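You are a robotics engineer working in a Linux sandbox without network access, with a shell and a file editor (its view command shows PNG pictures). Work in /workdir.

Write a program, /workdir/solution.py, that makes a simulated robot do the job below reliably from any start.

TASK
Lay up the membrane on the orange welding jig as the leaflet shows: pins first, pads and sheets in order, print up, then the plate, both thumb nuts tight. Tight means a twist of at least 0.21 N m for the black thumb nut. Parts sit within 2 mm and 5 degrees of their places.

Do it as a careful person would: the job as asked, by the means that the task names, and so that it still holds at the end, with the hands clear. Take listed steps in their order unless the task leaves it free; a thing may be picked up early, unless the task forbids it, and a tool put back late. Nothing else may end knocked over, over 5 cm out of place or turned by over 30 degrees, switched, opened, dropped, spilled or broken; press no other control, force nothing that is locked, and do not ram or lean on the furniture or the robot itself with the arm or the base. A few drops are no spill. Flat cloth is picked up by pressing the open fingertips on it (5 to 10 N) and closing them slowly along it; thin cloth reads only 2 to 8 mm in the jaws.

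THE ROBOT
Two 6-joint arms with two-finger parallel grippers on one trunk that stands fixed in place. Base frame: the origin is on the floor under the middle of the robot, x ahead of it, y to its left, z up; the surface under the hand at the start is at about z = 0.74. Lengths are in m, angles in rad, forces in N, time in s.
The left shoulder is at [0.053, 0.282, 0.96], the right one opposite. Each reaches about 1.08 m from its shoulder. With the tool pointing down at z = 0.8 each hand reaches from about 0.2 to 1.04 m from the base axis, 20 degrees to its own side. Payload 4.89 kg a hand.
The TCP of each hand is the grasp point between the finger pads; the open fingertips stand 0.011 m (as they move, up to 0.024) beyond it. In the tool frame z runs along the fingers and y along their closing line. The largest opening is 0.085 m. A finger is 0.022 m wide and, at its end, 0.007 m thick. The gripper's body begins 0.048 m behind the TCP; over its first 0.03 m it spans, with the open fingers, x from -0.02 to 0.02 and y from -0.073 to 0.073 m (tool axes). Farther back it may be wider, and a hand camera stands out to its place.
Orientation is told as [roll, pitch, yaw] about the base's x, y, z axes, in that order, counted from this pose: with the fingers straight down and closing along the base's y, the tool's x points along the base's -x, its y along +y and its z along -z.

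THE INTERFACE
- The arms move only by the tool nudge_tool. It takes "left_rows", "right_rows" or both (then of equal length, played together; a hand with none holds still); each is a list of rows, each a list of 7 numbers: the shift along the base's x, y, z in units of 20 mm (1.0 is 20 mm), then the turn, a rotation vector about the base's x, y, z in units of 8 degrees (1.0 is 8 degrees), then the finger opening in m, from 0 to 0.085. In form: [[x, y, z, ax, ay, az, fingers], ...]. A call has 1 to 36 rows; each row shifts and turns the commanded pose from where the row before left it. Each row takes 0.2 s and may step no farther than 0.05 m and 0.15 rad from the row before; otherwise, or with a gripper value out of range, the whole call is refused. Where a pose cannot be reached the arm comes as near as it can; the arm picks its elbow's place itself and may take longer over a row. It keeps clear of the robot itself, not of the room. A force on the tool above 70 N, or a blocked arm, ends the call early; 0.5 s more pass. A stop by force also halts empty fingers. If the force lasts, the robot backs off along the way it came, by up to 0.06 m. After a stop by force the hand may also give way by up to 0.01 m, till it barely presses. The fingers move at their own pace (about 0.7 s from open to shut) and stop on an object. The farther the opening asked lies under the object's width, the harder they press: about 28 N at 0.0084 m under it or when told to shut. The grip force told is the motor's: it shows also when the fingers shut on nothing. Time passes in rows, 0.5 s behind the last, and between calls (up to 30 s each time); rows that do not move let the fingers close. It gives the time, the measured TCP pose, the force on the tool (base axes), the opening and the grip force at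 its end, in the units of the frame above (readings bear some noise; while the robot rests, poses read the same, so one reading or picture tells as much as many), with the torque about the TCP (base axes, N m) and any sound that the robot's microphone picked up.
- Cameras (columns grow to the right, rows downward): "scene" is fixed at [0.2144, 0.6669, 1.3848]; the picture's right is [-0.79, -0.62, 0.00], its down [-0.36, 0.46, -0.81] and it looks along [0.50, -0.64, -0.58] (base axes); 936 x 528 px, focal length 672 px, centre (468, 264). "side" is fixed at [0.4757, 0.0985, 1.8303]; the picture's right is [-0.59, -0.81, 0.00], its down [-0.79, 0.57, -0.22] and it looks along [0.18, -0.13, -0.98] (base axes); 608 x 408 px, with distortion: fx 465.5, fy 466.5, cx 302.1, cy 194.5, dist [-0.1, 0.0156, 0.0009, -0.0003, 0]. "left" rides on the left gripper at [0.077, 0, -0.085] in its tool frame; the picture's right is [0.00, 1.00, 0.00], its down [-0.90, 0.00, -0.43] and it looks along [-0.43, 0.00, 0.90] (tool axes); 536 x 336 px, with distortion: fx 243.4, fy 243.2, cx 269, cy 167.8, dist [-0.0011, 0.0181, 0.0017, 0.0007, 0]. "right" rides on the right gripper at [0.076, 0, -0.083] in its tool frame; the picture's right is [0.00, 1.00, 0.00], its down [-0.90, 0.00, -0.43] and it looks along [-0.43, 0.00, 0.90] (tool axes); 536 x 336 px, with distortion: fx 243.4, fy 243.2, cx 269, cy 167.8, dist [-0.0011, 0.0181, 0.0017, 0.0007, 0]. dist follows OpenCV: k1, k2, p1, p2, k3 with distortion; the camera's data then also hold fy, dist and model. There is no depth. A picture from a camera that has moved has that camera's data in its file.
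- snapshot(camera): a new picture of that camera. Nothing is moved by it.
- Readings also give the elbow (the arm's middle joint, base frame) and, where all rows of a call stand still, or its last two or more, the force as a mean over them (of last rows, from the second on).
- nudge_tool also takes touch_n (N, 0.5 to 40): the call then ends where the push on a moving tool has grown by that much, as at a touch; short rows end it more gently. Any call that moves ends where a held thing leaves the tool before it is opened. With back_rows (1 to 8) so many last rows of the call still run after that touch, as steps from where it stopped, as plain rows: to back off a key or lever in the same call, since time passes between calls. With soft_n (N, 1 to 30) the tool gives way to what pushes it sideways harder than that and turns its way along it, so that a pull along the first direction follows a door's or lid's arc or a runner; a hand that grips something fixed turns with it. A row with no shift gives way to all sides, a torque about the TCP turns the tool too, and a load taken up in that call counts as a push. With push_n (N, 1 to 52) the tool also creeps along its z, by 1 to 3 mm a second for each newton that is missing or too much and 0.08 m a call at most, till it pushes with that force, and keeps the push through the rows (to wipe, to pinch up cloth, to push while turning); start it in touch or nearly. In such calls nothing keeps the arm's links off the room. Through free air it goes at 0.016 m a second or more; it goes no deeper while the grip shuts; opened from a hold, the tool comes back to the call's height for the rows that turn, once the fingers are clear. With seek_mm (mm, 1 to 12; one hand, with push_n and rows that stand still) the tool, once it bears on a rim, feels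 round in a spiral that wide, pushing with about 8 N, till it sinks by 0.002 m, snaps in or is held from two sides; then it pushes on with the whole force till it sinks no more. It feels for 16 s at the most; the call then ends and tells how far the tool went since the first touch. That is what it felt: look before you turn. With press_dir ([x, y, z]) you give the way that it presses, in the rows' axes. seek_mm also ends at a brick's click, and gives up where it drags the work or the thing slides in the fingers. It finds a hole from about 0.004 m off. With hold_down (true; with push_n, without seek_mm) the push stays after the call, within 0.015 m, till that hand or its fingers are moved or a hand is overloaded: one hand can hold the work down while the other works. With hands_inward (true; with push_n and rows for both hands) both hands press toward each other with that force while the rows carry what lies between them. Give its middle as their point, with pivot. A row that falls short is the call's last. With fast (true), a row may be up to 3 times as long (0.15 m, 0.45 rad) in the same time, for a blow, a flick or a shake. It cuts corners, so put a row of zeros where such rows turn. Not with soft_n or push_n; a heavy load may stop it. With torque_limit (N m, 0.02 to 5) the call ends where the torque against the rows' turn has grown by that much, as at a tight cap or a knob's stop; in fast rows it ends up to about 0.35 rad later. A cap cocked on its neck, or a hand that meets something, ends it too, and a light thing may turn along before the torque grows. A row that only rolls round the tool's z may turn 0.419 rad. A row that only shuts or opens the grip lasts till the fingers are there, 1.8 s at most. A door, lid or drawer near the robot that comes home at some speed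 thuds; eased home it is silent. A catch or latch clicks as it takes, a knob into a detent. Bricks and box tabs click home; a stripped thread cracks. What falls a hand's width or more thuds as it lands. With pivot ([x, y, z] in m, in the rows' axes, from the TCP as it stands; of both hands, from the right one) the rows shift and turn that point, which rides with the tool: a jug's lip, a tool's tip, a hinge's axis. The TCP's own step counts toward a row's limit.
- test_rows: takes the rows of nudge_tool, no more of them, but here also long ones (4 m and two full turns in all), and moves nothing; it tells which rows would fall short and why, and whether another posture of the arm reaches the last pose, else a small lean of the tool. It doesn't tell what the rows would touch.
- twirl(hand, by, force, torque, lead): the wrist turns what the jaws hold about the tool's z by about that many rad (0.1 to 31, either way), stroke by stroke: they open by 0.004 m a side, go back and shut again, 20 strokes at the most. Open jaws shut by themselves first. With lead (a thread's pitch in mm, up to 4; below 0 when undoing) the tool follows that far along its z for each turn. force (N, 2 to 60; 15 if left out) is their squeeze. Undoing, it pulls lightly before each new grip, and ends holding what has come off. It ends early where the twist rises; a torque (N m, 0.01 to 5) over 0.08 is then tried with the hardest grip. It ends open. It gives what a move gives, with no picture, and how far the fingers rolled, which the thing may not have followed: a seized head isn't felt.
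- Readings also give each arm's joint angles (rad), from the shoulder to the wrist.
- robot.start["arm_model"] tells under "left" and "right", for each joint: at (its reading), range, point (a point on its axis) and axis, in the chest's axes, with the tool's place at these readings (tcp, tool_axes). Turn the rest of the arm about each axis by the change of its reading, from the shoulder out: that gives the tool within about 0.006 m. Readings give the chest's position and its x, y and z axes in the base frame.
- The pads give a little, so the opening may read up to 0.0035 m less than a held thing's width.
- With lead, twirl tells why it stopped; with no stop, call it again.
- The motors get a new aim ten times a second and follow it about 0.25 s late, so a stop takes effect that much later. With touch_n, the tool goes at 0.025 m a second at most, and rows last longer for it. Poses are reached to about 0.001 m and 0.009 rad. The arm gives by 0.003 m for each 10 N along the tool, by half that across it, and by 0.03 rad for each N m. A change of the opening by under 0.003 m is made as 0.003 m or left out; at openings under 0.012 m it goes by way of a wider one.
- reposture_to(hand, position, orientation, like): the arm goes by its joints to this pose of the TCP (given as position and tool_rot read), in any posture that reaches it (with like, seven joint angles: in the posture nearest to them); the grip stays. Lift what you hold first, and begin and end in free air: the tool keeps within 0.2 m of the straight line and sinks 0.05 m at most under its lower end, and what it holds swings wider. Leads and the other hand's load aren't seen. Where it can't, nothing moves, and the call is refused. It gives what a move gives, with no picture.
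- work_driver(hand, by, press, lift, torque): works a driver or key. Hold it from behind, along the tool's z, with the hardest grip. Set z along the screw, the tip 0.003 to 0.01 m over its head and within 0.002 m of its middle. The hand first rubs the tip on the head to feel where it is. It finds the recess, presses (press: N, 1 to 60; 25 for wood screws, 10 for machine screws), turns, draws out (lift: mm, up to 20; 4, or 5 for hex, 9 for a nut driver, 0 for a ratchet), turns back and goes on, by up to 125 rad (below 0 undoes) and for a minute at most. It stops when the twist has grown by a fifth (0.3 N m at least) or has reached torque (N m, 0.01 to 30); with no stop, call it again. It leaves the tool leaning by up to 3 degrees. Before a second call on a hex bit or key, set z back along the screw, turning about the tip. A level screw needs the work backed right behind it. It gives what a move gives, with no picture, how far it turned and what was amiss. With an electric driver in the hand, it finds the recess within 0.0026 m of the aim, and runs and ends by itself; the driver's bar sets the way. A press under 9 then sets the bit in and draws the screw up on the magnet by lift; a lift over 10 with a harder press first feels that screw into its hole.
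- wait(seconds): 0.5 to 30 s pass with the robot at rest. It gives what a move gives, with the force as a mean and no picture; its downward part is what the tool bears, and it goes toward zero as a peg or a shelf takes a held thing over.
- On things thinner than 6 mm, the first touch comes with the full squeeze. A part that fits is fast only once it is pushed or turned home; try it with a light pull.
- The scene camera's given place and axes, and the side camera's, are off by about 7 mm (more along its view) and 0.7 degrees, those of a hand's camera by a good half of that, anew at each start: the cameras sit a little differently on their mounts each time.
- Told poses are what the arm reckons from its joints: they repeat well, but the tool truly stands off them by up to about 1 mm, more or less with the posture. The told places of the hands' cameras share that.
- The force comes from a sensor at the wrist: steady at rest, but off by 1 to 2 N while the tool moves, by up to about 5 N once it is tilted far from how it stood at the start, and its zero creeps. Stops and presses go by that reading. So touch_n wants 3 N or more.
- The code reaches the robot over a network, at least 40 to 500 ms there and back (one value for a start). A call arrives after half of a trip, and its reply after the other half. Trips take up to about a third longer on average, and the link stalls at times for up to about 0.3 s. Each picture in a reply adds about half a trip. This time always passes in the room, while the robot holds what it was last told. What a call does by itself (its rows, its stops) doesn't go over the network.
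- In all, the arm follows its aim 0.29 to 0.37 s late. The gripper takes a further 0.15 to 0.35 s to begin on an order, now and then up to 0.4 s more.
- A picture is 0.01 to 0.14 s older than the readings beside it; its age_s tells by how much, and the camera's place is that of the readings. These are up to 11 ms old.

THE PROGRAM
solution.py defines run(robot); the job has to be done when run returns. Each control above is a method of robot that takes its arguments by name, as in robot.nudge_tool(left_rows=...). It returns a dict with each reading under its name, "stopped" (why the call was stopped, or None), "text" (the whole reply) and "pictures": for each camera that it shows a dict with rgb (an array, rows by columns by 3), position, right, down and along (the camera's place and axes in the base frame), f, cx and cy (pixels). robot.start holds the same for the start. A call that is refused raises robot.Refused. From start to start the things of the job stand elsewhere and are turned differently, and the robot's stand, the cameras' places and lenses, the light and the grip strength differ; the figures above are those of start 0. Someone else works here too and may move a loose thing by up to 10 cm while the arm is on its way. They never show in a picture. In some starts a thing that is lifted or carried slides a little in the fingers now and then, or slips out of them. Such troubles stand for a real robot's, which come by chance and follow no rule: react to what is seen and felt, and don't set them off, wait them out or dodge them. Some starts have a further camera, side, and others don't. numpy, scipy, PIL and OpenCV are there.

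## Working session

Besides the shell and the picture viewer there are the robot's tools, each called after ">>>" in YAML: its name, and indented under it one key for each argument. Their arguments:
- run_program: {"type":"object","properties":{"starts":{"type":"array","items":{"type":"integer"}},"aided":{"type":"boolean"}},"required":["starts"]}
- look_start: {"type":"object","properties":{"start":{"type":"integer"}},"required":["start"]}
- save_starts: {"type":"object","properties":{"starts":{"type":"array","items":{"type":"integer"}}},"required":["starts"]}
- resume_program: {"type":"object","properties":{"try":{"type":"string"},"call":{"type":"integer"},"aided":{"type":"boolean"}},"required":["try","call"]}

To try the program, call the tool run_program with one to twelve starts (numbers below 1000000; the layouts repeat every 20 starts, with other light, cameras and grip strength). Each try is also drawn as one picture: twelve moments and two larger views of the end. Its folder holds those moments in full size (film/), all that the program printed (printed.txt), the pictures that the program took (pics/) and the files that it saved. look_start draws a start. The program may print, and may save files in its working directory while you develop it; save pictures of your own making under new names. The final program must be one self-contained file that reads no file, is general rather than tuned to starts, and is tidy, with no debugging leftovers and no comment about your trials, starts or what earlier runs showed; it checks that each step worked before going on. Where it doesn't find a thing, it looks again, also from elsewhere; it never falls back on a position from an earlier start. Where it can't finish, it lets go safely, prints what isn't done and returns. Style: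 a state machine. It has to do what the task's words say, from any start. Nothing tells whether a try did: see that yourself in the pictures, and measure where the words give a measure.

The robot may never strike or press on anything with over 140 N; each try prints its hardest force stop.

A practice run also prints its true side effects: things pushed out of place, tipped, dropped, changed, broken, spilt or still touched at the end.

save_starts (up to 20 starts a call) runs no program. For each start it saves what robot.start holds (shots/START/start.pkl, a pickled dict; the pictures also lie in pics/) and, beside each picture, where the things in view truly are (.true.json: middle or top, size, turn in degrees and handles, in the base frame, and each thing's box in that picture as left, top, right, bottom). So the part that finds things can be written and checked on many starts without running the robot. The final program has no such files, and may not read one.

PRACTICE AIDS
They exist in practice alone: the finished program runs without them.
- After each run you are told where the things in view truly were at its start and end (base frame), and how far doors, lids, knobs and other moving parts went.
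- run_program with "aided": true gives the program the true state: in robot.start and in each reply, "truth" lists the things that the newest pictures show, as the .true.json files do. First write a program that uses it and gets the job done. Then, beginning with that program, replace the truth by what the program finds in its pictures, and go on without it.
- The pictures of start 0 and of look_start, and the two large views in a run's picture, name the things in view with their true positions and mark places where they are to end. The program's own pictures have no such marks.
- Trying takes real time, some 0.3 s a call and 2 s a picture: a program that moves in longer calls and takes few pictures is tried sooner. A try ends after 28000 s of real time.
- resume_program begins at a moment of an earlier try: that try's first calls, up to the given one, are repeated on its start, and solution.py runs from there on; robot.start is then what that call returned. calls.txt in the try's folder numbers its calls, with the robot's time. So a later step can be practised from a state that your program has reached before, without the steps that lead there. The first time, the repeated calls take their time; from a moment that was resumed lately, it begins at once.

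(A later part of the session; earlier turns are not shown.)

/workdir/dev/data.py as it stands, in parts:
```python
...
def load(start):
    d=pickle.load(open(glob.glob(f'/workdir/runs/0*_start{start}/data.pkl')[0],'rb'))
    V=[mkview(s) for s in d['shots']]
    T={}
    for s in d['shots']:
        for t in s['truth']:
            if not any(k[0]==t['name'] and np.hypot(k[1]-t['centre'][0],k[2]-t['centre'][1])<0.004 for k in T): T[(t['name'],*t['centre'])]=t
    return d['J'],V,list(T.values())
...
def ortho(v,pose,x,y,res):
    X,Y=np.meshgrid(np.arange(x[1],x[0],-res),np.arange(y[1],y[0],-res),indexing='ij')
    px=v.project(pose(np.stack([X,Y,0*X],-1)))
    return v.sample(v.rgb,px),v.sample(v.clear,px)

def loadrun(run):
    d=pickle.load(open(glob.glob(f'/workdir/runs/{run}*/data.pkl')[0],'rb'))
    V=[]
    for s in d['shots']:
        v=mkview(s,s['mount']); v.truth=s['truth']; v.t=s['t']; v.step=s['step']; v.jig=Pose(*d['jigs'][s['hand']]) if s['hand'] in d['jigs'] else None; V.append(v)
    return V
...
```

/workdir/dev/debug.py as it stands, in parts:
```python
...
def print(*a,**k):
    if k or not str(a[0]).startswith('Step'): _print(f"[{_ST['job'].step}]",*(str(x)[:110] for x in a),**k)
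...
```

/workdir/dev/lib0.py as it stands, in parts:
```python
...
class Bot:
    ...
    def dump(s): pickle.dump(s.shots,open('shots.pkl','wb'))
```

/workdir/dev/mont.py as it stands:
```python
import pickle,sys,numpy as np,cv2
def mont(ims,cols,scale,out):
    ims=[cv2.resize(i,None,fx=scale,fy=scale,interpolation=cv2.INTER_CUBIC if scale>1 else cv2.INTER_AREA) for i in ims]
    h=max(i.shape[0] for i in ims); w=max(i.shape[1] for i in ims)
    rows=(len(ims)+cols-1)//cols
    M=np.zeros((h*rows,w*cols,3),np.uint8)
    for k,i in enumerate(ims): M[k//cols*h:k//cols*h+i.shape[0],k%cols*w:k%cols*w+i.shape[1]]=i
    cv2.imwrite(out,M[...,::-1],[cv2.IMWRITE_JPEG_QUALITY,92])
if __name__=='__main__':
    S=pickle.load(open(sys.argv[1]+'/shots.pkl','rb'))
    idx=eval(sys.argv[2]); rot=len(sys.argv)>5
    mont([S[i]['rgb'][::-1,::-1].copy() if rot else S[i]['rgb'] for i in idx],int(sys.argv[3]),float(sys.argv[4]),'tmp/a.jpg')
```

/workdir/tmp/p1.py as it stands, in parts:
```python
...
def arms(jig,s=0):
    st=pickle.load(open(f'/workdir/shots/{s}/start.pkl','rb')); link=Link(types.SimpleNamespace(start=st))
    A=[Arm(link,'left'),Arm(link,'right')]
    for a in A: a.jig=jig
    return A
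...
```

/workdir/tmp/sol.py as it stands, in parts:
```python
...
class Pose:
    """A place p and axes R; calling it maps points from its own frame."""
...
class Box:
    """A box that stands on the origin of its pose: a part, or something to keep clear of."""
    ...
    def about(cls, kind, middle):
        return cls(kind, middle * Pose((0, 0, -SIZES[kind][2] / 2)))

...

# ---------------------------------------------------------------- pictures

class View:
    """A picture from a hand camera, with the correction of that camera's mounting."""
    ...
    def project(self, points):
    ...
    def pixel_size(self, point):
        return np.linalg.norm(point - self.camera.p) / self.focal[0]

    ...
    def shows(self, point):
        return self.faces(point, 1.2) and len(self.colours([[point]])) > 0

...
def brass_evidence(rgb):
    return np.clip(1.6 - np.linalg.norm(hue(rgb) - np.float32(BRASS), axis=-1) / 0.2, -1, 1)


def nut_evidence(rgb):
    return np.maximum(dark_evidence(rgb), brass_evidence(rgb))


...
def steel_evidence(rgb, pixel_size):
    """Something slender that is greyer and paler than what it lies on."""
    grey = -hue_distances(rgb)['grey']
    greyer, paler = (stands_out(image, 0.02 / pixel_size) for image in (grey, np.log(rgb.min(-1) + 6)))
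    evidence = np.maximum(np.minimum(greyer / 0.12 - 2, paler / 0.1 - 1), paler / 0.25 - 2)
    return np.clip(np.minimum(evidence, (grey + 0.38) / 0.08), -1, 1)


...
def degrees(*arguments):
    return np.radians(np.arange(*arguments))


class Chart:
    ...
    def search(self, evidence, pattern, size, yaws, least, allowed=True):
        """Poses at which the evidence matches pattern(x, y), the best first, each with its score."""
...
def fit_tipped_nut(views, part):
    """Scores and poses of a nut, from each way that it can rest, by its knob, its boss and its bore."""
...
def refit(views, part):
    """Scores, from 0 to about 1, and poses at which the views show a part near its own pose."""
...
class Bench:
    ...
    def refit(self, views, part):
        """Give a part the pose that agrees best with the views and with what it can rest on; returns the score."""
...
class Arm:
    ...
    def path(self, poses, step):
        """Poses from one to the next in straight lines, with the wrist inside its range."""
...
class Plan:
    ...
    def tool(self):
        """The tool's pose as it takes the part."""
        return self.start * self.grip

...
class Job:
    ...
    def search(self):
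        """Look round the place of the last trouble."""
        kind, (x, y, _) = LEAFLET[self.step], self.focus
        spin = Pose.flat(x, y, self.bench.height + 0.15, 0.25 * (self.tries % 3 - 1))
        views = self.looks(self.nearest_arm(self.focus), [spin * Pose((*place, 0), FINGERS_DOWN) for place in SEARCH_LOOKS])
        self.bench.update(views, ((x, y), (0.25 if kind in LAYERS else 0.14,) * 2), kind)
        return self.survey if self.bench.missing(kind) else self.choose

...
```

```bash
cd /workdir && cat > tmp/v4.py <<'E'
from data import *
V=loadrun('019_start104')
idx=[i for i,v in enumerate(V) if v.tag=='inspect' and v.step>=10]
print(idx)
ims=[]
def crop(v,p,k=4,r=36):
    u=v.project(p); im=cv2.getRectSubPix(np.clip(v.rgb,0,255).astype(np.uint8),(2*r,2*r),(float(u[0]),float(u[1]))); return cv2.resize(im,None,fx=k,fy=k,interpolation=cv2.INTER_CUBIC)
rows=[]
for g,p in (((155,156,157),(0.872,-0.127,0.749)),((158,159,160),(0.638,-0.014,0.749))):
    rows.append(np.hstack([crop(V[i],np.array(p)) for i in g]))
    rows.append(np.hstack([cv2.cvtColor(crop(type('o',(),dict(project=V[i].project,rgb=np.dstack([brass_evidence(V[i].rgb)*127+128,nut_evidence(V[i].rgb)*127+128,0*V[i].clear])))(),np.array(p)),cv2.COLOR_RGB2BGR)[...,::-1] for i in g]))
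    for s,pose in fit_tipped_nut([V[i] for i in g],Box.about('nut',Pose(p))): print(round(s,2),np.degrees(pose.tilt).round(),Box('nut',pose).middle,end=' | ')
    print()
cv2.imwrite('tmp/a.png',np.vstack([np.hstack(rows[:2]),np.hstack(rows[2:])])[...,::-1])
E
tmp/py tmp/v4.py
```

```text
[113, 114, 115, 122, 123, 124, 131, 132, 133, 138, 139, 140, 141, 142, 143, 146, 147, 148, 155, 156, 157, 158, 159, 160, 169, 170, 171, 178, 179, 180, 187, 188, 189, 196, 197, 198, 205, 206, 207, 214, 215, 216]
0.9 8.0 [ 0.872  -0.1258  0.7495] | 0.71 170.0 [ 0.872  -0.1246  0.752 ] | 0.9 9.0 [ 0.8721 -0.1256  0.7499] | 0.89 8.0 [ 0.872  -0.1262  0.7484] | 0.88 29.0 [ 0.8712 -0.1273  0.7552] | 0.9 11.0 [ 0.8722 -0.1257  0.7496] | 0.88 120.0 [ 0.8712 -0.122   0.7571] | 0.71 168.0 [ 0.8718 -0.1249  0.7518] | 0.67 74.0 [ 0.8717 -0.1265  0.75  ] | 0.92 151.0 [ 0.8716 -0.1255  0.7582] | 
1.18 15.0 [ 0.638  -0.0154  0.7443] | 1.41 167.0 [ 0.6391 -0.0142  0.751 ] | 1.13 13.0 [ 0.6381 -0.0136  0.7445] | 1.18 13.0 [ 0.6383 -0.0152  0.7436] | 1.24 24.0 [ 0.6397 -0.0144  0.7526] | 1.2 27.0 [ 0.6409 -0.0147  0.7499] | 1.1 125.0 [ 0.6359 -0.012   0.752 ] | 1.07 127.0 [ 0.6354 -0.0137  0.7512] | 1.03 77.0 [ 0.6376 -0.0133  0.7506] | 1.06 76.0 [ 0.6373 -0.0132  0.7513] | 
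```

View /workdir/tmp/a.png

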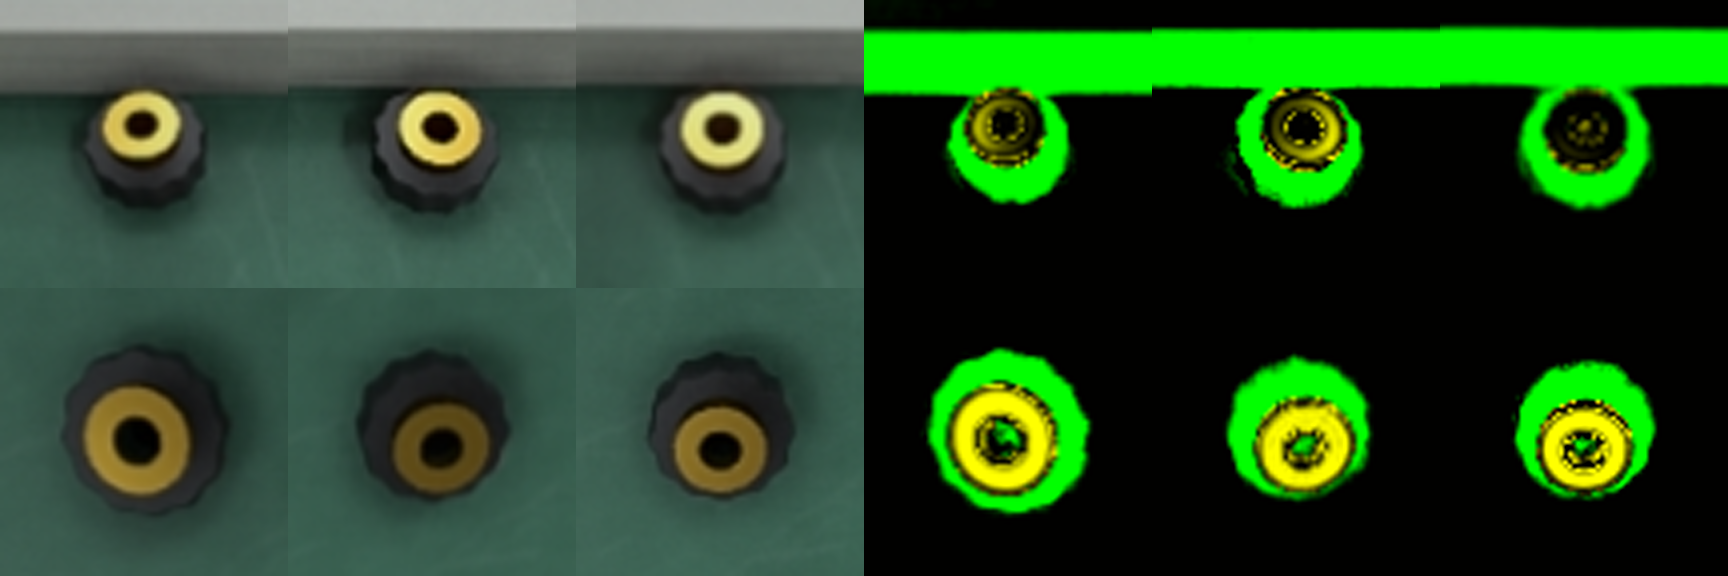

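```bash
cd /workdir && cat > tmp/drops.py <<'E'
import re,glob,sys,numpy as np
for f in sorted(glob.glob(f'runs/{sys.argv[1]}*/log.txt')):
    L=open(f,errors='ignore').read().split('\n'); J=None
    for i,l in enumerate(L):
        m=re.search(r'cal \[\(array\(\[(.*?)\]',l)
        if m: J=np.array([float(x) for x in m[1].split(',')])
        inj='!! INJECT' in l; nat='TROUBLE' in l and 'held thing left' in l
        if inj or nat:
            if nat:
                m=re.search(r' p=\[(.*?)\]',L[i-1]); at='NAT '+l.split()[2]+' tool '+str((np.array([float(x) for x in m[1].split(',')])-J).round(3))
            else: at=l[10:]
            nxt=[x for x in L[i:i+400] if x.startswith(('   plan','   parts [')) and 'truth' in x][:1]
            out=''
            if nxt:
                m=re.search(r'truth \[(.*?)\] yaw (\S+) tilt (\S+) err \[(.*?)\]',nxt[0])
                out=f"{nxt[0].split()[1]} {(np.array([float(x) for x in m[1].split(',')])-J).round(3)} yaw {float(m[2])+90:.0f} tilt {m[3]} err {max(abs(float(x)) for x in m[4].split()):.0f} "+' '.join(re.findall(r' c\d\S+|PRESS|g\[.*?\]|seat|rest\d.\d',nxt[0]))
            print(f[9:18].strip('/l'),at,'->',out)
E
python3 tmp/drops.py 019 | sort -k2,2
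```

```text
start104 NAT carry_layer tool [ 0.031 -0.282  0.072] -> pad [0.062 0.297 0.029] yaw 1 tilt 0 err 1  c1.9 g[-0. 32. 13.] g[-89.  -0.   0.] seat g[-90.   0.   0.]
start104 NAT set_down tool [ 0.043 -0.129  0.105] -> nut [ 0.102 -0.194  0.009] yaw 208 tilt 180 err 1  c24.0 g[-0. 11. -6.] g[ 90. -54.   0.] rest1.6 g[-90. -36.  -0.]
start104 NAT set_down tool [-0.127  0.104  0.098] -> nut [-0.008  0.16   0.011] yaw 24 tilt 16 err 1  c12.0 g[ 0.  7. 27.] g[-87.   0.   0.] rest0.0 g[-0.  0. 23.]
start104 NAT start_nut tool [-0.08   0.168  0.102] -> nut [-0.128  0.149  0.009] yaw 243 tilt 180 err 1  c22.5 g[-0. 11. -6.] g[-80.  54.   9.] rest1.6 g[90. 36. -0.]
start116 NAT carry_layer tool [ 0.19  -0.011  0.095] -> plate [ 0.19  -0.011  0.004] yaw 5 tilt 0 err 1  c1.4 g[ 0. -0. 23.] g[95.  0.  0.] seat g[90.  0.  0.]
start125 NAT set_down tool [-0.136  0.011  0.098] -> pin [-0.135 -0.004  0.006] yaw 93 tilt 90 err 1  c12.6 g[-0. 21. 29.] g[-90.  46.  -0.] rest0.0 g[ 30.  22. -38.]
start108 blue at [-0.     0.2    0.085] -> blue [-0.001  0.2    0.046] yaw 0 tilt 9 err 0  c1.2 g[ -0. -21.  13.] g[90. -9.  1.] seat g[90.  0.  0.]
start116 blue at [0.001 0.15  0.085] -> blue [-0.004  0.167  0.044] yaw 0 tilt 15 err 1  c1.7 g[-0. 21. 13.] g[-90. -15.  -0.] seat g[-90.   0.   0.]
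start121 blue at [-0.001  0.224  0.085] -> blue [-0.001  0.225  0.041] yaw 1 tilt 9 err 0  c1.9 g[ -0. -65.  13.] g[91. -9.  1.] seat g[90.  0.  0.]
start132 blue at [-0.     0.075  0.085] -> blue [-0.001  0.072  0.054] yaw 0 tilt 9 err 1  c0.9 g[ -0. -21.  13.] g[90.  9.  0.] seat g[90.  0.  0.]
start129 green at [ 0.144 -0.28   0.059] -> green [ 0.144 -0.281  0.028] yaw 0 tilt 0 err 1  c2.4 g[-0. 21. 13.] g[-90.   0.   1.] seat g[-90.   0.   0.]
start104 nut at [-0.169  0.232  0.032] -> nut [-0.169  0.232  0.009] yaw 254 tilt 0 err 1  c1.2 g[-0.  0. 29.] g[10.  0.  0.] seat g[-90.   0.   0.]
start116 nut at [ 0.001 -0.108  0.065] -> nut [ 0.005 -0.094  0.061] yaw 247 tilt 90 err 3  c13.3 g[-0. 13. 21.] g[ 65. -49.  23.] rest0.0 g[-30. -19. -33.]
start116 nut at [0.046 0.278 0.073] -> nut [0.046 0.25  0.009] yaw 128 tilt 0 err 1  c1.1 g[-0.  0. 29.] g[90.  0.  0.] seat g[-90.   0.   0.]
start121 nut at [-0.114 -0.26   0.076] -> nut [-0.114 -0.258  0.009] yaw -3 tilt 0 err 1  c1.1 g[-0.  0. 29.] g[10.  0.  0.] seat g[80.  0.  0.]
start126 nut at [-0.086  0.09   0.078] -> nut [-0.086  0.091  0.01 ] yaw 239 tilt 0 err 3  c10.2 g[ 0.  7. 27.] g[6. 0. 0.] rest0.0 g[-0.  0. 26.]
start129 nut at [-0.134  0.209  0.022] -> nut [-0.135  0.208  0.009] yaw 21 tilt 0 err 1  c1.1 g[-0.  0. 29.] g[-10.   0.   0.] seat g[-90.   0.   0.]
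start108 pad at [-0.     0.     0.046] -> pad [-0.     0.001  0.037] yaw 0 tilt 0 err 1 
start116 pad at [ 0.062 -0.266  0.059] -> pad [ 0.06  -0.268  0.029] yaw -1 tilt 0 err 1  c1.6 g[-0. 21. 13.] g[-91.   0.   0.] seat g[-90.   0.   0.]
start125 pad at [-0.    -0.     0.058] -> pad [ 0.    -0.001  0.037] yaw 0 tilt 0 err 1 
start126 pad at [ 0.062 -0.266  0.059] -> pad [0.062 0.296 0.03 ] yaw 1 tilt 0 err 1  c1.9 g[-0. 32. 13.] g[-89.  -0.   0.] seat g[-90.   0.   0.]
start126 pad at [-0.    -0.25   0.071] -> pad [-0.    -0.251  0.033] yaw 0 tilt 1 err 1  c2.0 g[  0. -10.  13.] g[90.  1.  1.] seat g[90.  0.  0.]
start110 pin at [ 0.067 -0.063  0.072] -> pin [0.061 0.053 0.014] yaw 86 tilt 0 err 1  c1.8 g[-0.  0. 39.] g[-0.  0.  0.] seat g[-40.   0.   0.]
start125 pin at [0.087 0.114 0.048] -> pin [0.082 0.074 0.006] yaw 263 tilt 90 err 1  c18.9 g[-0. 21. 29.] g[-79.  45.   9.] rest0.0 g[ 30.  22. -38.]
start126 pin at [-0.13   0.001  0.024] -> pin [-0.109  0.004  0.006] yaw 189 tilt 90 err 1  c12.7 g[-0. 21. 29.] g[-170.    8.  -45.] rest0.0 g[-30. -22. -38.]
start132 pin at [ 0.224 -0.172  0.048] -> pin [ 0.216 -0.187  0.005] yaw 239 tilt 90 err 1  c21.5 g[ 0. 20. 19.] g[58.  0.  0.] rest1.6 g[90.  0.  0.]
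start104 plate at [0.182 0.02  0.046] -> plate [0.181 0.02  0.004] yaw -3 tilt 0 err 1  c3.2 g[ 0.  7. 24.] g[ 87. -46.   2.] seat g[ 90. -46.   0.]
start121 plate at [ 0.19  -0.002  0.08 ] -> plate [0.193 0.052 0.004] yaw -3 tilt 0 err 0  c1.1 g[-0.  0. 23.] g[-93.   0.   0.] seat g[-90.   0.   0.]
start125 plate at [ 0.048 -0.004  0.091] -> ['plate [ 0.067 -0.005  0.013] yaw 0 tilt 20 err 1 
start129 plate at [0.155 0.015 0.091] -> plate [0.158 0.015 0.004] yaw -1 tilt 0 err 1  c4.1 g[ 0. 64. 24.] g[ 89. -11.   1.] seat g[ 90. -11.  -0.]
start104 white at [-0.    -0.     0.064] -> white [0.001 0.001 0.033] yaw 0 tilt 0 err 1 
start108 white at [ 0.001 -0.     0.064] -> white [-0.     0.001  0.034] yaw 0 tilt 0 err 1 
start116 white at [-0.021 -0.25   0.059] -> white [-0.021 -0.25   0.031] yaw 0 tilt 1 err 1  c1.6 g[  0. -10.  13.] g[90.  1. -0.] seat g[90.  0.  0.]
start125 white at [ 0.    -0.025  0.085] -> white [-0.001 -0.028  0.055] yaw -3 tilt 4 err 2  c0.7 g[-0. 21. 13.] g[-93.  -4.   0.] seat g[-90.   0.   0.]
start132 white at [ 0.    -0.     0.085] -> white [ 0.    -0.001  0.033] yaw 0 tilt 0 err 1 
start139 white at [ 0.    -0.1    0.086] -> ['white [-0.09  -0.091  0.001] yaw 7 tilt 0 err 2 
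start125 yellow at [-0.     0.     0.085] -> yellow [ 0.    -0.     0.033] yaw 0 tilt 0 err 0 
start126 yellow at [-0.001  0.     0.085] -> yellow [-0.    -0.001  0.033] yaw 0 tilt 0 err 1 
```

View /workdir/start0/pics/000_scene.png

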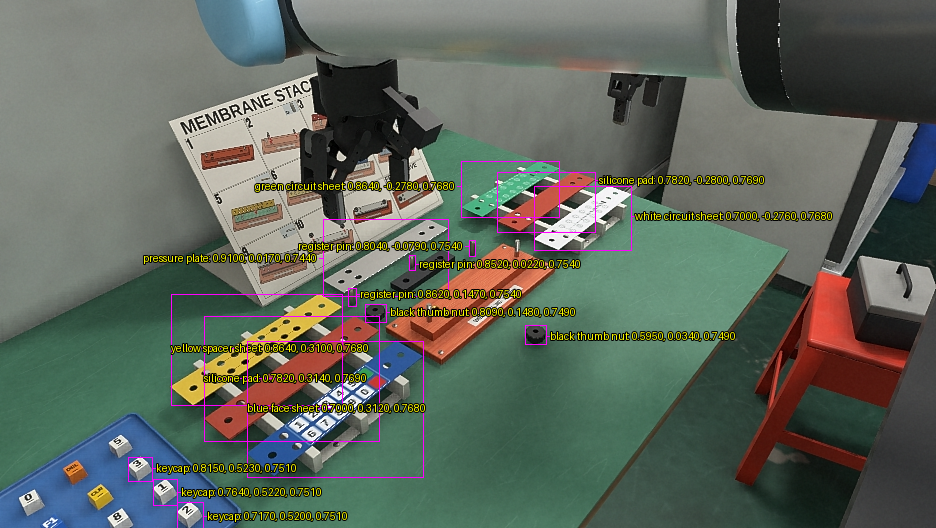

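```bash
cd /workdir && grep -a "plan \|confirm\|TROUBLE\|INJECT\|parts" runs/019_start110/log.txt | sed -n '2,34p' | cut -c1-270; cat > tmp/v5.py <<'E'
from data import *
ims=[]
for s in range(20):
    st=pickle.load(open(f'/workdir/shots/{s}/start.pkl','rb')); p=st['pictures']['scene']
    v=View(p,Pose((5,5,5)),0.05,np.zeros(6))
    o,_=ortho(v,Pose((0,0,0.74)),(0.15,0.95),(-0.6,0.6),0.004)
    o=np.ascontiguousarray(o.astype(np.uint8))
    for x in (0.3,0.4,0.5): cv2.line(o,(0,int((0.95-x)/.004)),(25,int((0.95-x)/.004)),(255,0,255),1); cv2.line(o,(140,int((0.95-x)/.004)),(160,int((0.95-x)/.004)),(255,0,255),1)
    cv2.putText(o,str(s),(5,15),0,0.5,(255,255,0)); ims.append(o)
cv2.imwrite('tmp/a.png',np.vstack([np.hstack(ims[i:i+5]) for i in range(0,20,5)])[...,::-1])
E
tmp/py tmp/v5.py
```

```text
   plan pin [0.8373 0.0545 0.7553] tilt 0 yaw 180 left c1.3 o0.024 g[-0.  0. 39.] ang[-20.   0.   0.] -> seat [0.77  0.034 0.756] ang[-70.   0.   0.] truth [0.837, 0.055, 0.754] yaw 57.0 tilt 0 err [ 0.3 -0.5  1.3] cpu 1.7
   confirm True 3 pin [0.8373 0.0545 0.7553] tilt 0 yaw 180 -> pin [0.8372 0.054  0.755 ] tilt 0 yaw 180 score 0.95 truth [0.837, 0.055, 0.754] yaw 57.0 tilt 0 err [ 0.2 -1.   1. ]
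   plan pin [0.8372 0.054  0.755 ] tilt 0 yaw 180 left c1.3 o0.024 g[-0.  0. 39.] ang[-20.   0.   0.] -> seat [0.77  0.034 0.756] ang[-70.   0.   0.] truth [0.837, 0.055, 0.754] yaw 57.0 tilt 0 err [ 0.2 -1.   1. ] cpu 0.3
!! INJECT pin at [ 0.067 -0.063  0.072]
!! TROUBLE insert_pin the left arm was INJECTED DROP
   parts [] missing ['pin'] cpu 2.8
   parts ['pad [ 0.8332 -0.1805  0.7707] tilt 0 yaw -1', 'pad [0.832  0.4139 0.7697] tilt 0 yaw 1', 'green [ 0.9151 -0.1786  0.7696] tilt 0 yaw -1', 'yellow [0.9141 0.41   0.7685] tilt 0 yaw 1', 'blue [0.7499 0.4119 0.7689] tilt 0 yaw 1', 'white [ 0.7512 -0.1764  0.7697
   plan pin [0.8314 0.1684 0.7547] tilt 0 yaw 180 left c1.8 o0.024 g[-0.  0. 39.] ang[-0.  0.  0.] -> seat [0.782 0.198 0.756] ang[-40.   0.   0.] truth [0.831, 0.169, 0.754] yaw -4.0 tilt 0 err [ 0.4 -0.6  0.7] cpu 2.2
   confirm True 3 pin [0.8314 0.1684 0.7547] tilt 0 yaw 180 -> pin [0.8311 0.1679 0.7552] tilt 0 yaw 180 score 0.93 truth [0.831, 0.169, 0.754] yaw -4.0 tilt 0 err [ 0.1 -1.1  1.2]
   plan pin [0.8311 0.1679 0.7552] tilt 0 yaw 180 left c1.7 o0.024 g[-0.  0. 39.] ang[-0.  0.  0.] -> seat [0.782 0.198 0.756] ang[-40.   0.   0.] truth [0.831, 0.169, 0.754] yaw -4.0 tilt 0 err [ 0.1 -1.1  1.2] cpu 0.5
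   plan pin [0.8445 0.2029 0.7452] tilt 90 yaw -86 left c20.9 o0.024 g[ 0. 20. 19.] ang[4. 0. 0.] -> rest1.6 [0.641 0.182 0.745] ang[-90.   0.   0.] truth [0.843, 0.203, 0.745] yaw 92.0 tilt 90 err [ 1.5 -0.1  0.2] cpu 1.5
   confirm True 3 pin [0.8445 0.2029 0.7452] tilt 90 yaw -86 -> pin [0.8448 0.2027 0.7452] tilt 90 yaw 92 score 0.59 truth [0.843, 0.203, 0.745] yaw 92.0 tilt 90 err [ 1.8 -0.3  0.2]
   plan pin [0.8448 0.2027 0.7452] tilt 90 yaw 92 left c21.3 o0.024 g[-0. 20. 12.] ang[2. 0. 0.] -> rest1.6 [0.641 0.211 0.745] ang[-90.   0.   0.] truth [0.843, 0.203, 0.745] yaw 92.0 tilt 90 err [ 1.8 -0.3  0.2] cpu 0.9
   plan pin [0.6408 0.1966 0.7452] tilt 90 yaw 0 left c12.5 o0.024 g[-0. 21. 29.] ang[-90.  46.  -0.] -> rest0.0 [0.641 0.197 0.74 ] ang[  0.  -0. -44.] truth [0.641, 0.198, 0.745] yaw 0.0 tilt 90 err [-0.2 -1.4  0.2] cpu 1.7
   confirm True 3 pin [0.6408 0.1966 0.7452] tilt 90 yaw 0 -> pin [0.6414 0.1964 0.7452] tilt 90 yaw -1 score 0.74 truth [0.641, 0.198, 0.745] yaw 0.0 tilt 90 err [ 0.4 -1.6  0.2]
   plan pin [0.6414 0.1964 0.7452] tilt 90 yaw -1 left c12.5 o0.024 g[-0. 21. 29.] ang[-91.  46.  -1.] -> rest0.0 [0.641 0.197 0.74 ] ang[  0.  -0. -44.] truth [0.641, 0.198, 0.745] yaw 0.0 tilt 90 err [ 0.4 -1.6  0.2] cpu 0.8
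   plan pin [0.6408 0.1966 0.7547] tilt 0 yaw 180 right c1.1 o0.024 g[-0.  0. 39.] ang[40.  0.  0.] -> seat [0.772 0.035 0.757] ang[70.  0.  0.] truth [0.643, 0.197, 0.754] yaw 123.0 tilt 0 err [-2.2 -0.4  0.7] cpu 1.2
   confirm False 2 pin [0.6408 0.1966 0.7547] tilt 0 yaw 180 -> pin [0.6425 0.1969 0.7559] tilt 0 yaw 180 score 0.32 truth [0.643, 0.197, 0.754] yaw 123.0 tilt 0 err [-0.5 -0.1  1.9]
!! TROUBLE inspect the pin is not where it seemed to be
   parts ['pin [ 0.8791 -0.2679  0.747 ] tilt 90 yaw -86', 'pin [0.7724 0.1951 0.7844] tilt 0 yaw 180'] missing [] cpu 1.3
   plan pin [0.7724 0.1951 0.7844] tilt 0 yaw 180 left c2.1 o0.024 g[-0.  0. 40.] ang[-60.   0.   0.] -> seat [0.77  0.034 0.756] ang[-70.   0.   0.] truth [0.782, 0.2, 0.77] yaw -46.0 tilt 0 err [-9.6 -4.9 14.4] cpu 1.2
   confirm False 3 pin [0.7724 0.1951 0.7844] tilt 0 yaw 180 -> pin [0.7719 0.1947 0.7848] tilt 0 yaw 180 score 0.21 truth [0.782, 0.2, 0.77] yaw -46.0 tilt 0 err [-10.1  -5.3  14.8]
!! TROUBLE inspect the pin is not where it seemed to be
   parts ['pin [ 0.8791 -0.2679  0.747 ] tilt 90 yaw -86', 'pin [0.6431 0.1958 0.7544] tilt 0 yaw 180'] missing [] cpu 1.9
   plan pin [0.6431 0.1958 0.7544] tilt 0 yaw 180 right c1.6 o0.024 g[-0.  0. 39.] ang[30.  0.  0.] -> seat [0.772 0.035 0.757] ang[70.  0.  0.] truth [0.643, 0.197, 0.754] yaw 123.0 tilt 0 err [ 0.1 -1.2  0.4] cpu 1.3
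   confirm True 2 pin [0.6431 0.1958 0.7544] tilt 0 yaw 180 -> pin [0.6449 0.1966 0.7553] tilt 0 yaw 180 score 0.79 truth [0.643, 0.197, 0.754] yaw 123.0 tilt 0 err [ 1.9 -0.4  1.3]
   plan pin [0.6449 0.1966 0.7553] tilt 0 yaw 180 right c1.6 o0.024 g[-0.  0. 39.] ang[30.  0.  0.] -> seat [0.772 0.035 0.757] ang[70.  0.  0.] truth [0.643, 0.197, 0.754] yaw 123.0 tilt 0 err [ 1.9 -0.4  1.3] cpu 0.3
!! TROUBLE choose no pin can be gripped
   parts ['pin [ 0.8791 -0.2679  0.747 ] tilt 90 yaw -86 truth [0.907, 0.027, 0.745] yaw -2.0 tilt 90 err [ -27.9 -294.9    2. ]']
   confirm False 6 pin [ 0.8791 -0.2679  0.747 ] tilt 90 yaw -86 -> pin [ 0.8788 -0.2571  0.7448] tilt 90 yaw -81 score 0.10 truth [0.907, 0.027, 0.745] yaw -2.0 tilt 90 err [ -28.2 -284.1   -0.2]
   parts [] missing ['pin'] cpu 3.6
   parts ['pad [ 0.8331 -0.1804  0.7709] tilt 0 yaw -1', 'pad [0.8319 0.4139 0.7701] tilt 0 yaw 1', 'green [ 0.9149 -0.1785  0.7696] tilt 0 yaw -1', 'yellow [0.9141 0.4096 0.7687] tilt 0 yaw 1', 'blue [0.7498 0.4115 0.7689] tilt 0 yaw 1', 'white [ 0.7511 -0.1764  0.7698
!! TROUBLE choose no pin can be gripped
```

View /workdir/tmp/a.png

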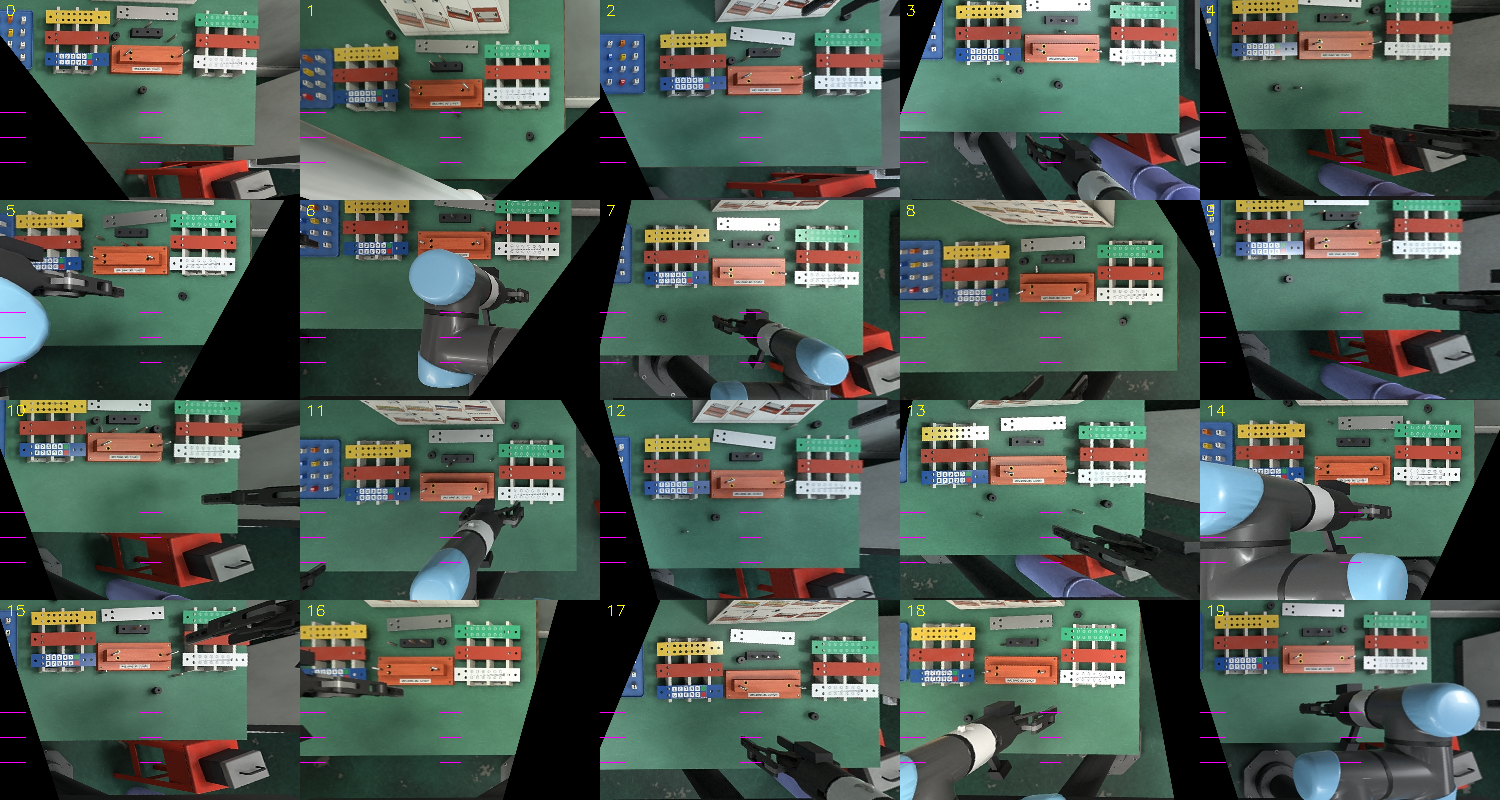

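```bash
cd /workdir && grep -a "plan \|confirm\|TROUBLE\|INJECT\|parts" runs/019_start110/log.txt | sed -n '35,70p' | sed "s/'pad .*'pin/'pin/; s/'pad .*'nut[^']*'//" | cut -c1-200; cat > tmp/v6.py <<'E'
from data import *
V=loadrun('019_start110')
p=np.array((0.907,0.027,0.745))
def crop(im,u,k=3,r=40):
    im=cv2.getRectSubPix(np.clip(im,0,255).astype(np.uint8),(2*r,2*r),(float(u[0]),float(u[1]))); return cv2.resize(im,None,fx=k,fy=k,interpolation=cv2.INTER_CUBIC)
idx=[i for i,v in enumerate(V) if v.shows(p) and v.tag in('search','survey') and i>28][:12]; print([(i,V[i].tag) for i in idx])
a=[crop(V[i].rgb,V[i].project(p)) for i in idx]
b=[crop(np.dstack([steel_evidence(V[i].rgb,V[i].pixel_size(p))*127+128]*3),V[i].project(p)) for i in idx]
cv2.imwrite('tmp/a.png',np.vstack([np.hstack(a[:6]),np.hstack(b[:6]),np.hstack(a[6:12])])[...,::-1])
E
tmp/py tmp/v6.py
```

```text
   parts ['pin [0.7822 0.2009 0.7788] tilt 0 yaw 180 truth [0.782, 0.2, 0.77] yaw -46.0 tilt 0 err [0.2 0.9 8.8]']
   parts ['pin [0.782  0.2016 0.7809] tilt 0 yaw 180'] missing [] cpu 0.2
!! TROUBLE choose no pin can be gripped
   parts ['pin [0.782  0.2016 0.7809] tilt 0 yaw 180 truth [0.782, 0.2, 0.77] yaw -46.0 tilt 0 err [ 0.   1.6 10.9]']
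   parts ['pin [0.7822 0.2011 0.7788] tilt 0 yaw 180'] missing [] cpu 0.2
!! TROUBLE choose no pin can be gripped
   parts ['pin [0.7822 0.2011 0.7788] tilt 0 yaw 180 truth [0.782, 0.2, 0.77] yaw -46.0 tilt 0 err [0.2 1.1 8.8]']
   confirm False 6 pin [0.7822 0.2011 0.7788] tilt 0 yaw 180 -> pin [0.7818 0.2013 0.78  ] tilt 0 yaw 180 score 0.36 truth [0.782, 0.2, 0.77] yaw -46.0 tilt 0 err [-0.2  1.3 10. ]
   parts [] missing ['pin'] cpu 2.6
   parts ['pin'] cpu 15.7
!! TROUBLE choose no pin is in sight
   parts []
   parts ['pin [ 0.8778 -0.266   0.7499] tilt 90 yaw -86'] missing [] cpu 13.4
!! TROUBLE choose no pin can be gripped
   parts ['pin [ 0.8778 -0.266   0.7499] tilt 90 yaw -86 truth [0.907, 0.027, 0.745] yaw -2.0 tilt 90 err [ -29.2 -293.     4.9]']
   confirm False 6 pin [ 0.8778 -0.266   0.7499] tilt 90 yaw -86 -> pin [ 0.8806 -0.2567  0.7562] tilt 90 yaw 91 score 0.27 truth [0.907, 0.027, 0.745] yaw -2.0 tilt 90 err [ -26.4 -283.7   11.2]
   parts ['pin [ 0.7735 -0.1513  0.767 ] tilt 90 yaw 177'] missing [] cpu 2.0
!! TROUBLE choose no pin can be gripped
   parts ['pin [ 0.7735 -0.1513  0.767 ] tilt 90 yaw 177 truth [0.77, 0.035, 0.77] yaw 164.0 tilt 0 err [   3.5 -186.3   -3. ]']
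   confirm False 6 pin [ 0.7735 -0.1513  0.767 ] tilt 90 yaw 177 -> pin [ 0.772  -0.1497  0.7691] tilt 90 yaw 176 score 0.31 truth [0.77, 0.035, 0.77] yaw 164.0 tilt 0 err [   2.  -184.7   -0.9]
   parts [] missing ['pin'] cpu 2.4
   parts ['pin [ 0.8134 -0.0181  0.7574] tilt 0 yaw 180'] missing [] cpu 10.2
   plan pin [ 0.8134 -0.0181  0.7574] tilt 0 yaw 180 left c2.6 o0.024 g[-0.  0. 39.] ang[-0.  0.  0.] -> seat [0.758 0.198 0.756] ang[10.  0.  0.] truth [0.77, 0.035, 0.77] yaw 164.0 tilt 0 err [ 43.4
   confirm True 3 pin [ 0.8134 -0.0181  0.7574] tilt 0 yaw 180 -> pin [ 0.8138 -0.0181  0.7579] tilt 0 yaw 180 score 0.38 truth [0.77, 0.035, 0.77] yaw 164.0 tilt 0 err [ 43.8 -53.1 -12.1]
   plan pin [ 0.8138 -0.0181  0.7579] tilt 0 yaw 180 left c2.7 o0.024 g[-0.  0. 39.] ang[-0.  0.  0.] -> seat [0.758 0.198 0.756] ang[10.  0.  0.] truth [0.77, 0.035, 0.77] yaw 164.0 tilt 0 err [ 43.8
!! TROUBLE pick the pin is not in the jaws
   parts ['pin [0.7753 0.0352 0.7514] tilt 0 yaw 180'] missing [] cpu 2.4
!! TROUBLE choose no pin can be gripped
   parts ['pin [0.7753 0.0352 0.7514] tilt 0 yaw 180 truth [0.77, 0.035, 0.77] yaw 164.0 tilt 0 err [  5.3   0.2 -18.6]']
[(29, 'search'), (30, 'search'), (31, 'search'), (32, 'search'), (33, 'search'), (34, 'search'), (37, 'survey'), (43, 'survey'), (46, 'survey'), (66, 'search'), (71, 'search'), (74, 'search')]
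```

View /workdir/tmp/a.png

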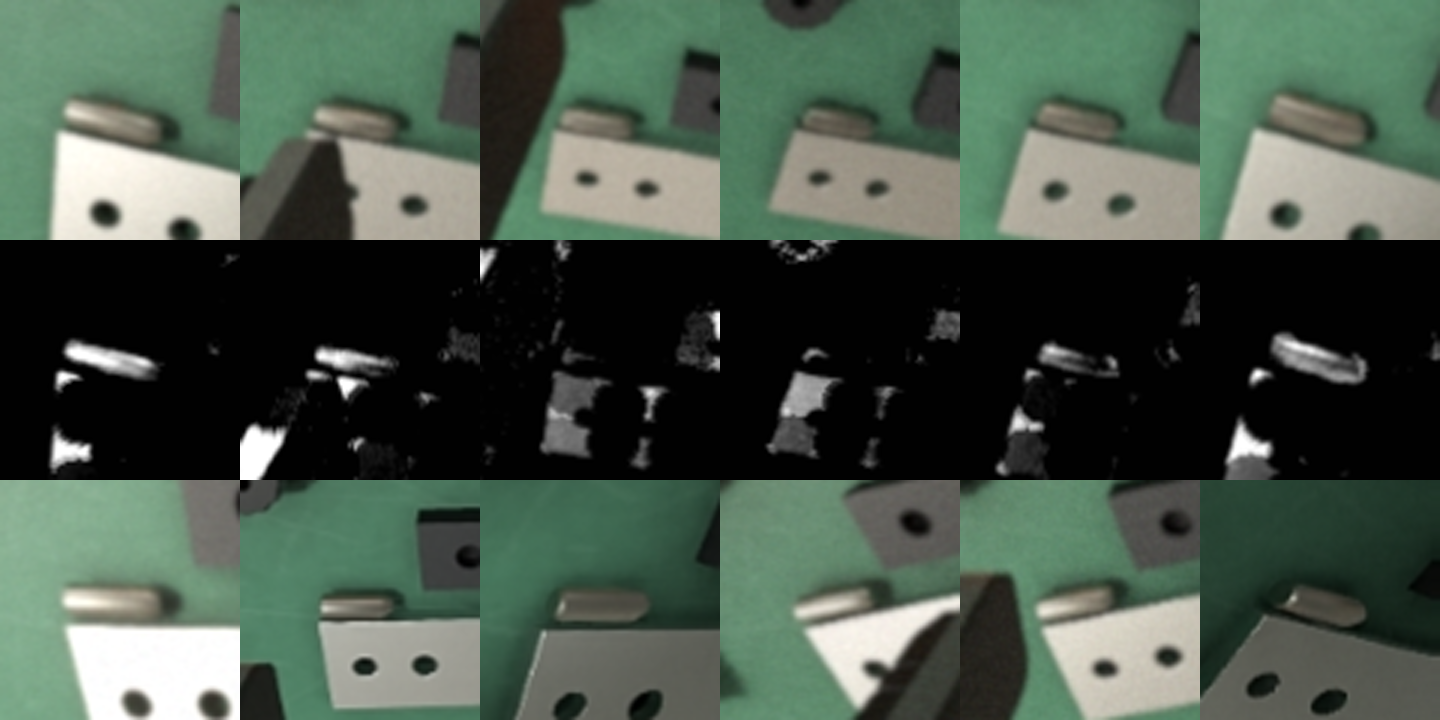

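```bash
cd /workdir && ls -l --time-style=+%H:%M runs/019_*/log.txt runs/019_*/calls.txt solution.py | awk '{print $6,$7}' | tr '\n' ' '; echo; cat tmp/u7.py tmp/u8.py; ls runs/019_start139 runs/016_start91; du -sh runs; df -h /workdir | tail -1
```

```text
00:00 runs/019_start104/calls.txt 04:54 runs/019_start104/log.txt 00:00 runs/019_start108/calls.txt 02:33 runs/019_start108/log.txt 00:00 runs/019_start110/calls.txt 02:26 runs/019_start110/log.txt 00:00 runs/019_start116/calls.txt 02:40 runs/019_start116/log.txt 00:00 runs/019_start121/calls.txt 02:35 runs/019_start121/log.txt 00:00 runs/019_start125/calls.txt 02:28 runs/019_start125/log.txt 00:00 runs/019_start126/calls.txt 02:38 runs/019_start126/log.txt 00:00 runs/019_start129/calls.txt 02:33 runs/019_start129/log.txt 00:00 runs/019_start132/calls.txt 02:33 runs/019_start132/log.txt 00:00 runs/019_start139/calls.txt 02:22 runs/019_start139/log.txt 02:09 solution.py 
from data import *
import time
from drops import drops
def terr(T,part):
    kind=part.kind; L=[t for t in T if kind in t['name'] and (kind=='pin')==('register' in t['name'])]
    return round(min(np.linalg.norm(part.middle-t['centre']) for t in L)*1000,1) if L else None
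LOG=[]
def look_for(self, scan):
    if not self.missing(scan.kind): return
    G=[(score,self.refit(scan.views, part), part) for score, part in scan.guesses()]
    for a,b_,part in sorted(G,key=lambda g:-g[0]-g[1]):
        co=any(map(part.coincides, self.parts)); ok=a+b_>SURE_SCORE and self.missing(part.kind) and not co
        if ok: self.parts.append(part)
        if not co: LOG.append((type(scan).__name__,bool(ok),round(float(a),2),round(float(b_),2),part))
Bench.look_for=look_for
def first(V):
    W=[v for v in V if v.tag=='survey'][:14]
    b=Bench(Pose((W[0].jig.p+W[-1].jig.p)/2,W[0].jig.R)); b.update(W,b.whole,'pin'); return b
if __name__=='__main__':
  for s in STARTS:
    J,V,T=loadc(s); t=time.time(); LOG.clear(); b=first(V)
    print(s,f'{time.time()-t:.0f}s',len(b.fixed),'missing',[k for k in set(LEAFLET) if b.missing(k)],' '.join(f"{p.kind[:2]}{'L' if not p.upright else ''}:{a+c:.2f}/{terr(T,p)}" for _,ok,a,c,p in LOG if ok),'| rej',[(p.kind,round(a+c,2),terr(T,p)) for _,ok,a,c,p in LOG if not ok and a+c>.8])
from u7 import *
import sys
def truths(T,kind): return [t for t in T if kind in t['name'] and (kind=='pin')==('register' in t['name'])]
for s in map(int,sys.argv[1:]):
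    D=drops((s,)); 
    if not D: continue
    b=first(D[0]['all']); print(s,'missing',[k for k in set(LEAFLET) if b.missing(k)])
    for d in D:
        kind=d['kind']; T=d['search'][-1].truth
        own=b.of_kind(kind); L=truths(T,kind)
        if not own or not L: print('  skip',kind); continue
        gone=max(own,key=lambda p:min(np.linalg.norm(p.middle-t['centre']) for t in L))
        if len(own)+0>0 and b.missing(kind)==0: b.forget(gone)
        LOG.clear(); t=time.time(); n0=set(map(id,b.parts))
        r=0.25 if kind in LAYERS else 0.14
        b.update(d['search'],(d['at'][:2],(r,r)),kind)
        lost=len(n0-set(map(id,b.parts)))
        new=[(w[0],round(a+c,2),p) for w,ok,a,c,p in LOG if ok]
        def e(p): return round(np.linalg.norm(p.middle-d['to'])*1000,1)
        out=f"  {kind} to {(d['to']-d['jig'].p).round(3)} tilt {d['tilt']} {time.time()-t:.0f}s lost{lost} new {[(w,p.kind,sc,e(p),round(np.degrees(p.pose.tilt))) for w,sc,p in new]} rej {[(w[0],p.kind,round(a+c,2),e(p)) for w,ok,a,c,p in LOG if not ok and a+c>.85]}"
        for w,sc,p in new:
            if d['close'] and p.kind==kind:
                sc=b.refit(d['close'],p); out+=f" close {sc:.2f} {e(p)} {np.degrees(p.pose.tilt):.0f}"
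        print(out.replace('np.float64',''))
runs/016_start91:
calls.txt
data.pkl
film.png
log.txt
printed.txt
solution.py

runs/019_start139:
calls.txt
data.pkl
film
film.png
log.txt
pics
printed.txt
solution.py
1.5G	runs
/dev/vda        252G  3.0G   79G   4% /
```

```bash
cd /workdir && cat > tmp/ed.py <<'E'
import glob
def sub(f,a,b,n=1):
    f=glob.glob(f'/workdir/dev/src/{f}_*.py')[0]
    s=open(f).read(); assert s.count(a)==n,(f,a,s.count(a)); open(f,'w').write(s.replace(a,b))
def block(f,a,z,b):
    f=glob.glob(f'/workdir/dev/src/{f}_*.py')[0]
    s=open(f).read(); assert s.count(a)==1,(f,a,s.count(a)); i=s.index(a); j=s.index(z,i+1) if z else len(s); open(f,'w').write(s[:i]+b+s[j:])
E
cat > tmp/v7.py <<'E'
# stats of standing-pin fits: true vs decoys
from data import *
rng=np.random.default_rng(0)
def groups(V,tag):
    G=[];last=-9
    for i,v in enumerate(V):
        if v.tag==tag:
            if i-last>1 or (G and len(G[-1])==3 and tag=='inspect'): G.append([])
            G[-1].append(v); last=i
    return G
if __name__=='__main__':
  fn='/workdir/tmp/pin_groups.pkl'
  if not os.path.exists(fn):
    out=[]
    for r in sorted(glob.glob('/workdir/runs/01[89]*/data.pkl')):
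        V=loadrun(r.split('/')[-2])
        for g in groups(V,'inspect'):
            if g[0].step<3:
                for v in g: v.rgb=v.rgb.astype(np.uint8); v.clear=v.clear.astype(np.uint8)
                out.append((r.split('/')[-2],g))
    pickle.dump(out,open(fn,'wb'))
  tr=[];de=[]
  for r,g in pickle.load(open(fn,'rb')):
    for v in g: v.rgb=v.rgb.astype(np.float32); v.clear=v.clear.astype(np.float32)
    at=g[-1].tool((0,0,0.11))
    T=[t for v in g for t in v.truth if 'register' in t['name']]
    t=min(T,key=lambda t:np.linalg.norm((at-t['centre'])[:2]))
    if t['tilt']<10 and np.linalg.norm((at-t['centre'])[:2])<.02:
        for k in range(4):
            p=Box.about('pin',Pose(t['centre']+rng.normal(0,(.0018,.0018,.0015))))
            s,pose=refit(g,p)[0]; tr.append((round(s,2),round(np.linalg.norm((Box('pin',pose).middle-t['centre'])[:2])*1000,1),r))
    for k in range(10):
        c=np.r_[at[:2]+rng.uniform(-.06,.06,2),rng.choice([.7545,.766,.783])]
        if min(np.linalg.norm((c-t['centre'])[:2]) for t in T)>.007:
            de.append((round(refit(g,Box.about('pin',Pose(c)))[0][0],2),r,(c-g[0].jig.p).round(3)))
  print(len(tr),np.percentile([t[0] for t in tr],[0,2,5,10,25,50]),np.percentile([t[1] for t in tr],[50,90,98,100]),sorted(tr)[:8])
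  print(len(de),np.percentile([t[0] for t in de],[50,90,95,99,100]),sorted(de,key=lambda d:-d[0])[:6])
E
tmp/py tmp/v7.py | sed 's/np.float64//g'
```

```text
Traceback (most recent call last):
  File "/workdir/tmp/v7.py", line 27, in <module>
    t=min(T,key=lambda t:np.linalg.norm((at-t['centre'])[:2]))
ValueError: min() iterable argument is empty
```

```bash
cd /workdir && sed -i "s/^    t=min(T,key=lambda t:np.linalg.norm((at/    if not T: continue\n    t=min(T,key=lambda t:np.linalg.norm((at/" tmp/v7.py && tmp/py tmp/v7.py | sed 's/np.float64//g; s/array//g'
```

```text
192 [0.12   0.2346 0.26   0.33   0.7825 0.98  ] [1.1 5.2 5.9 7.3] [((0.12), (5.9), '018_start105'), ((0.18), (3.4), '019_start110'), ((0.21), (5.2), '019_start121'), ((0.21), (5.3), '018_start105'), ((0.24), (4.6), '018_start105'), ((0.24), (5.2), '019_start126'), ((0.24), (5.7), '019_start104'), ((0.24), (7.3), '019_start116')]
663 [0.17 0.35 0.39 0.57 0.71] [((0.71), '018_start103', ([0.11 , 0.1  , 0.043])), ((0.64), '018_start103', ([0.121, 0.02 , 0.015])), ((0.64), '018_start103', ([0.188, 0.011, 0.043])), ((0.57), '018_start103', ([0.127, 0.103, 0.043])), ((0.57), '018_start103', ([-0.085, -0.07 ,  0.043])), ((0.57), '018_start103', ([-0.064, -0.058,  0.015]))]
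```

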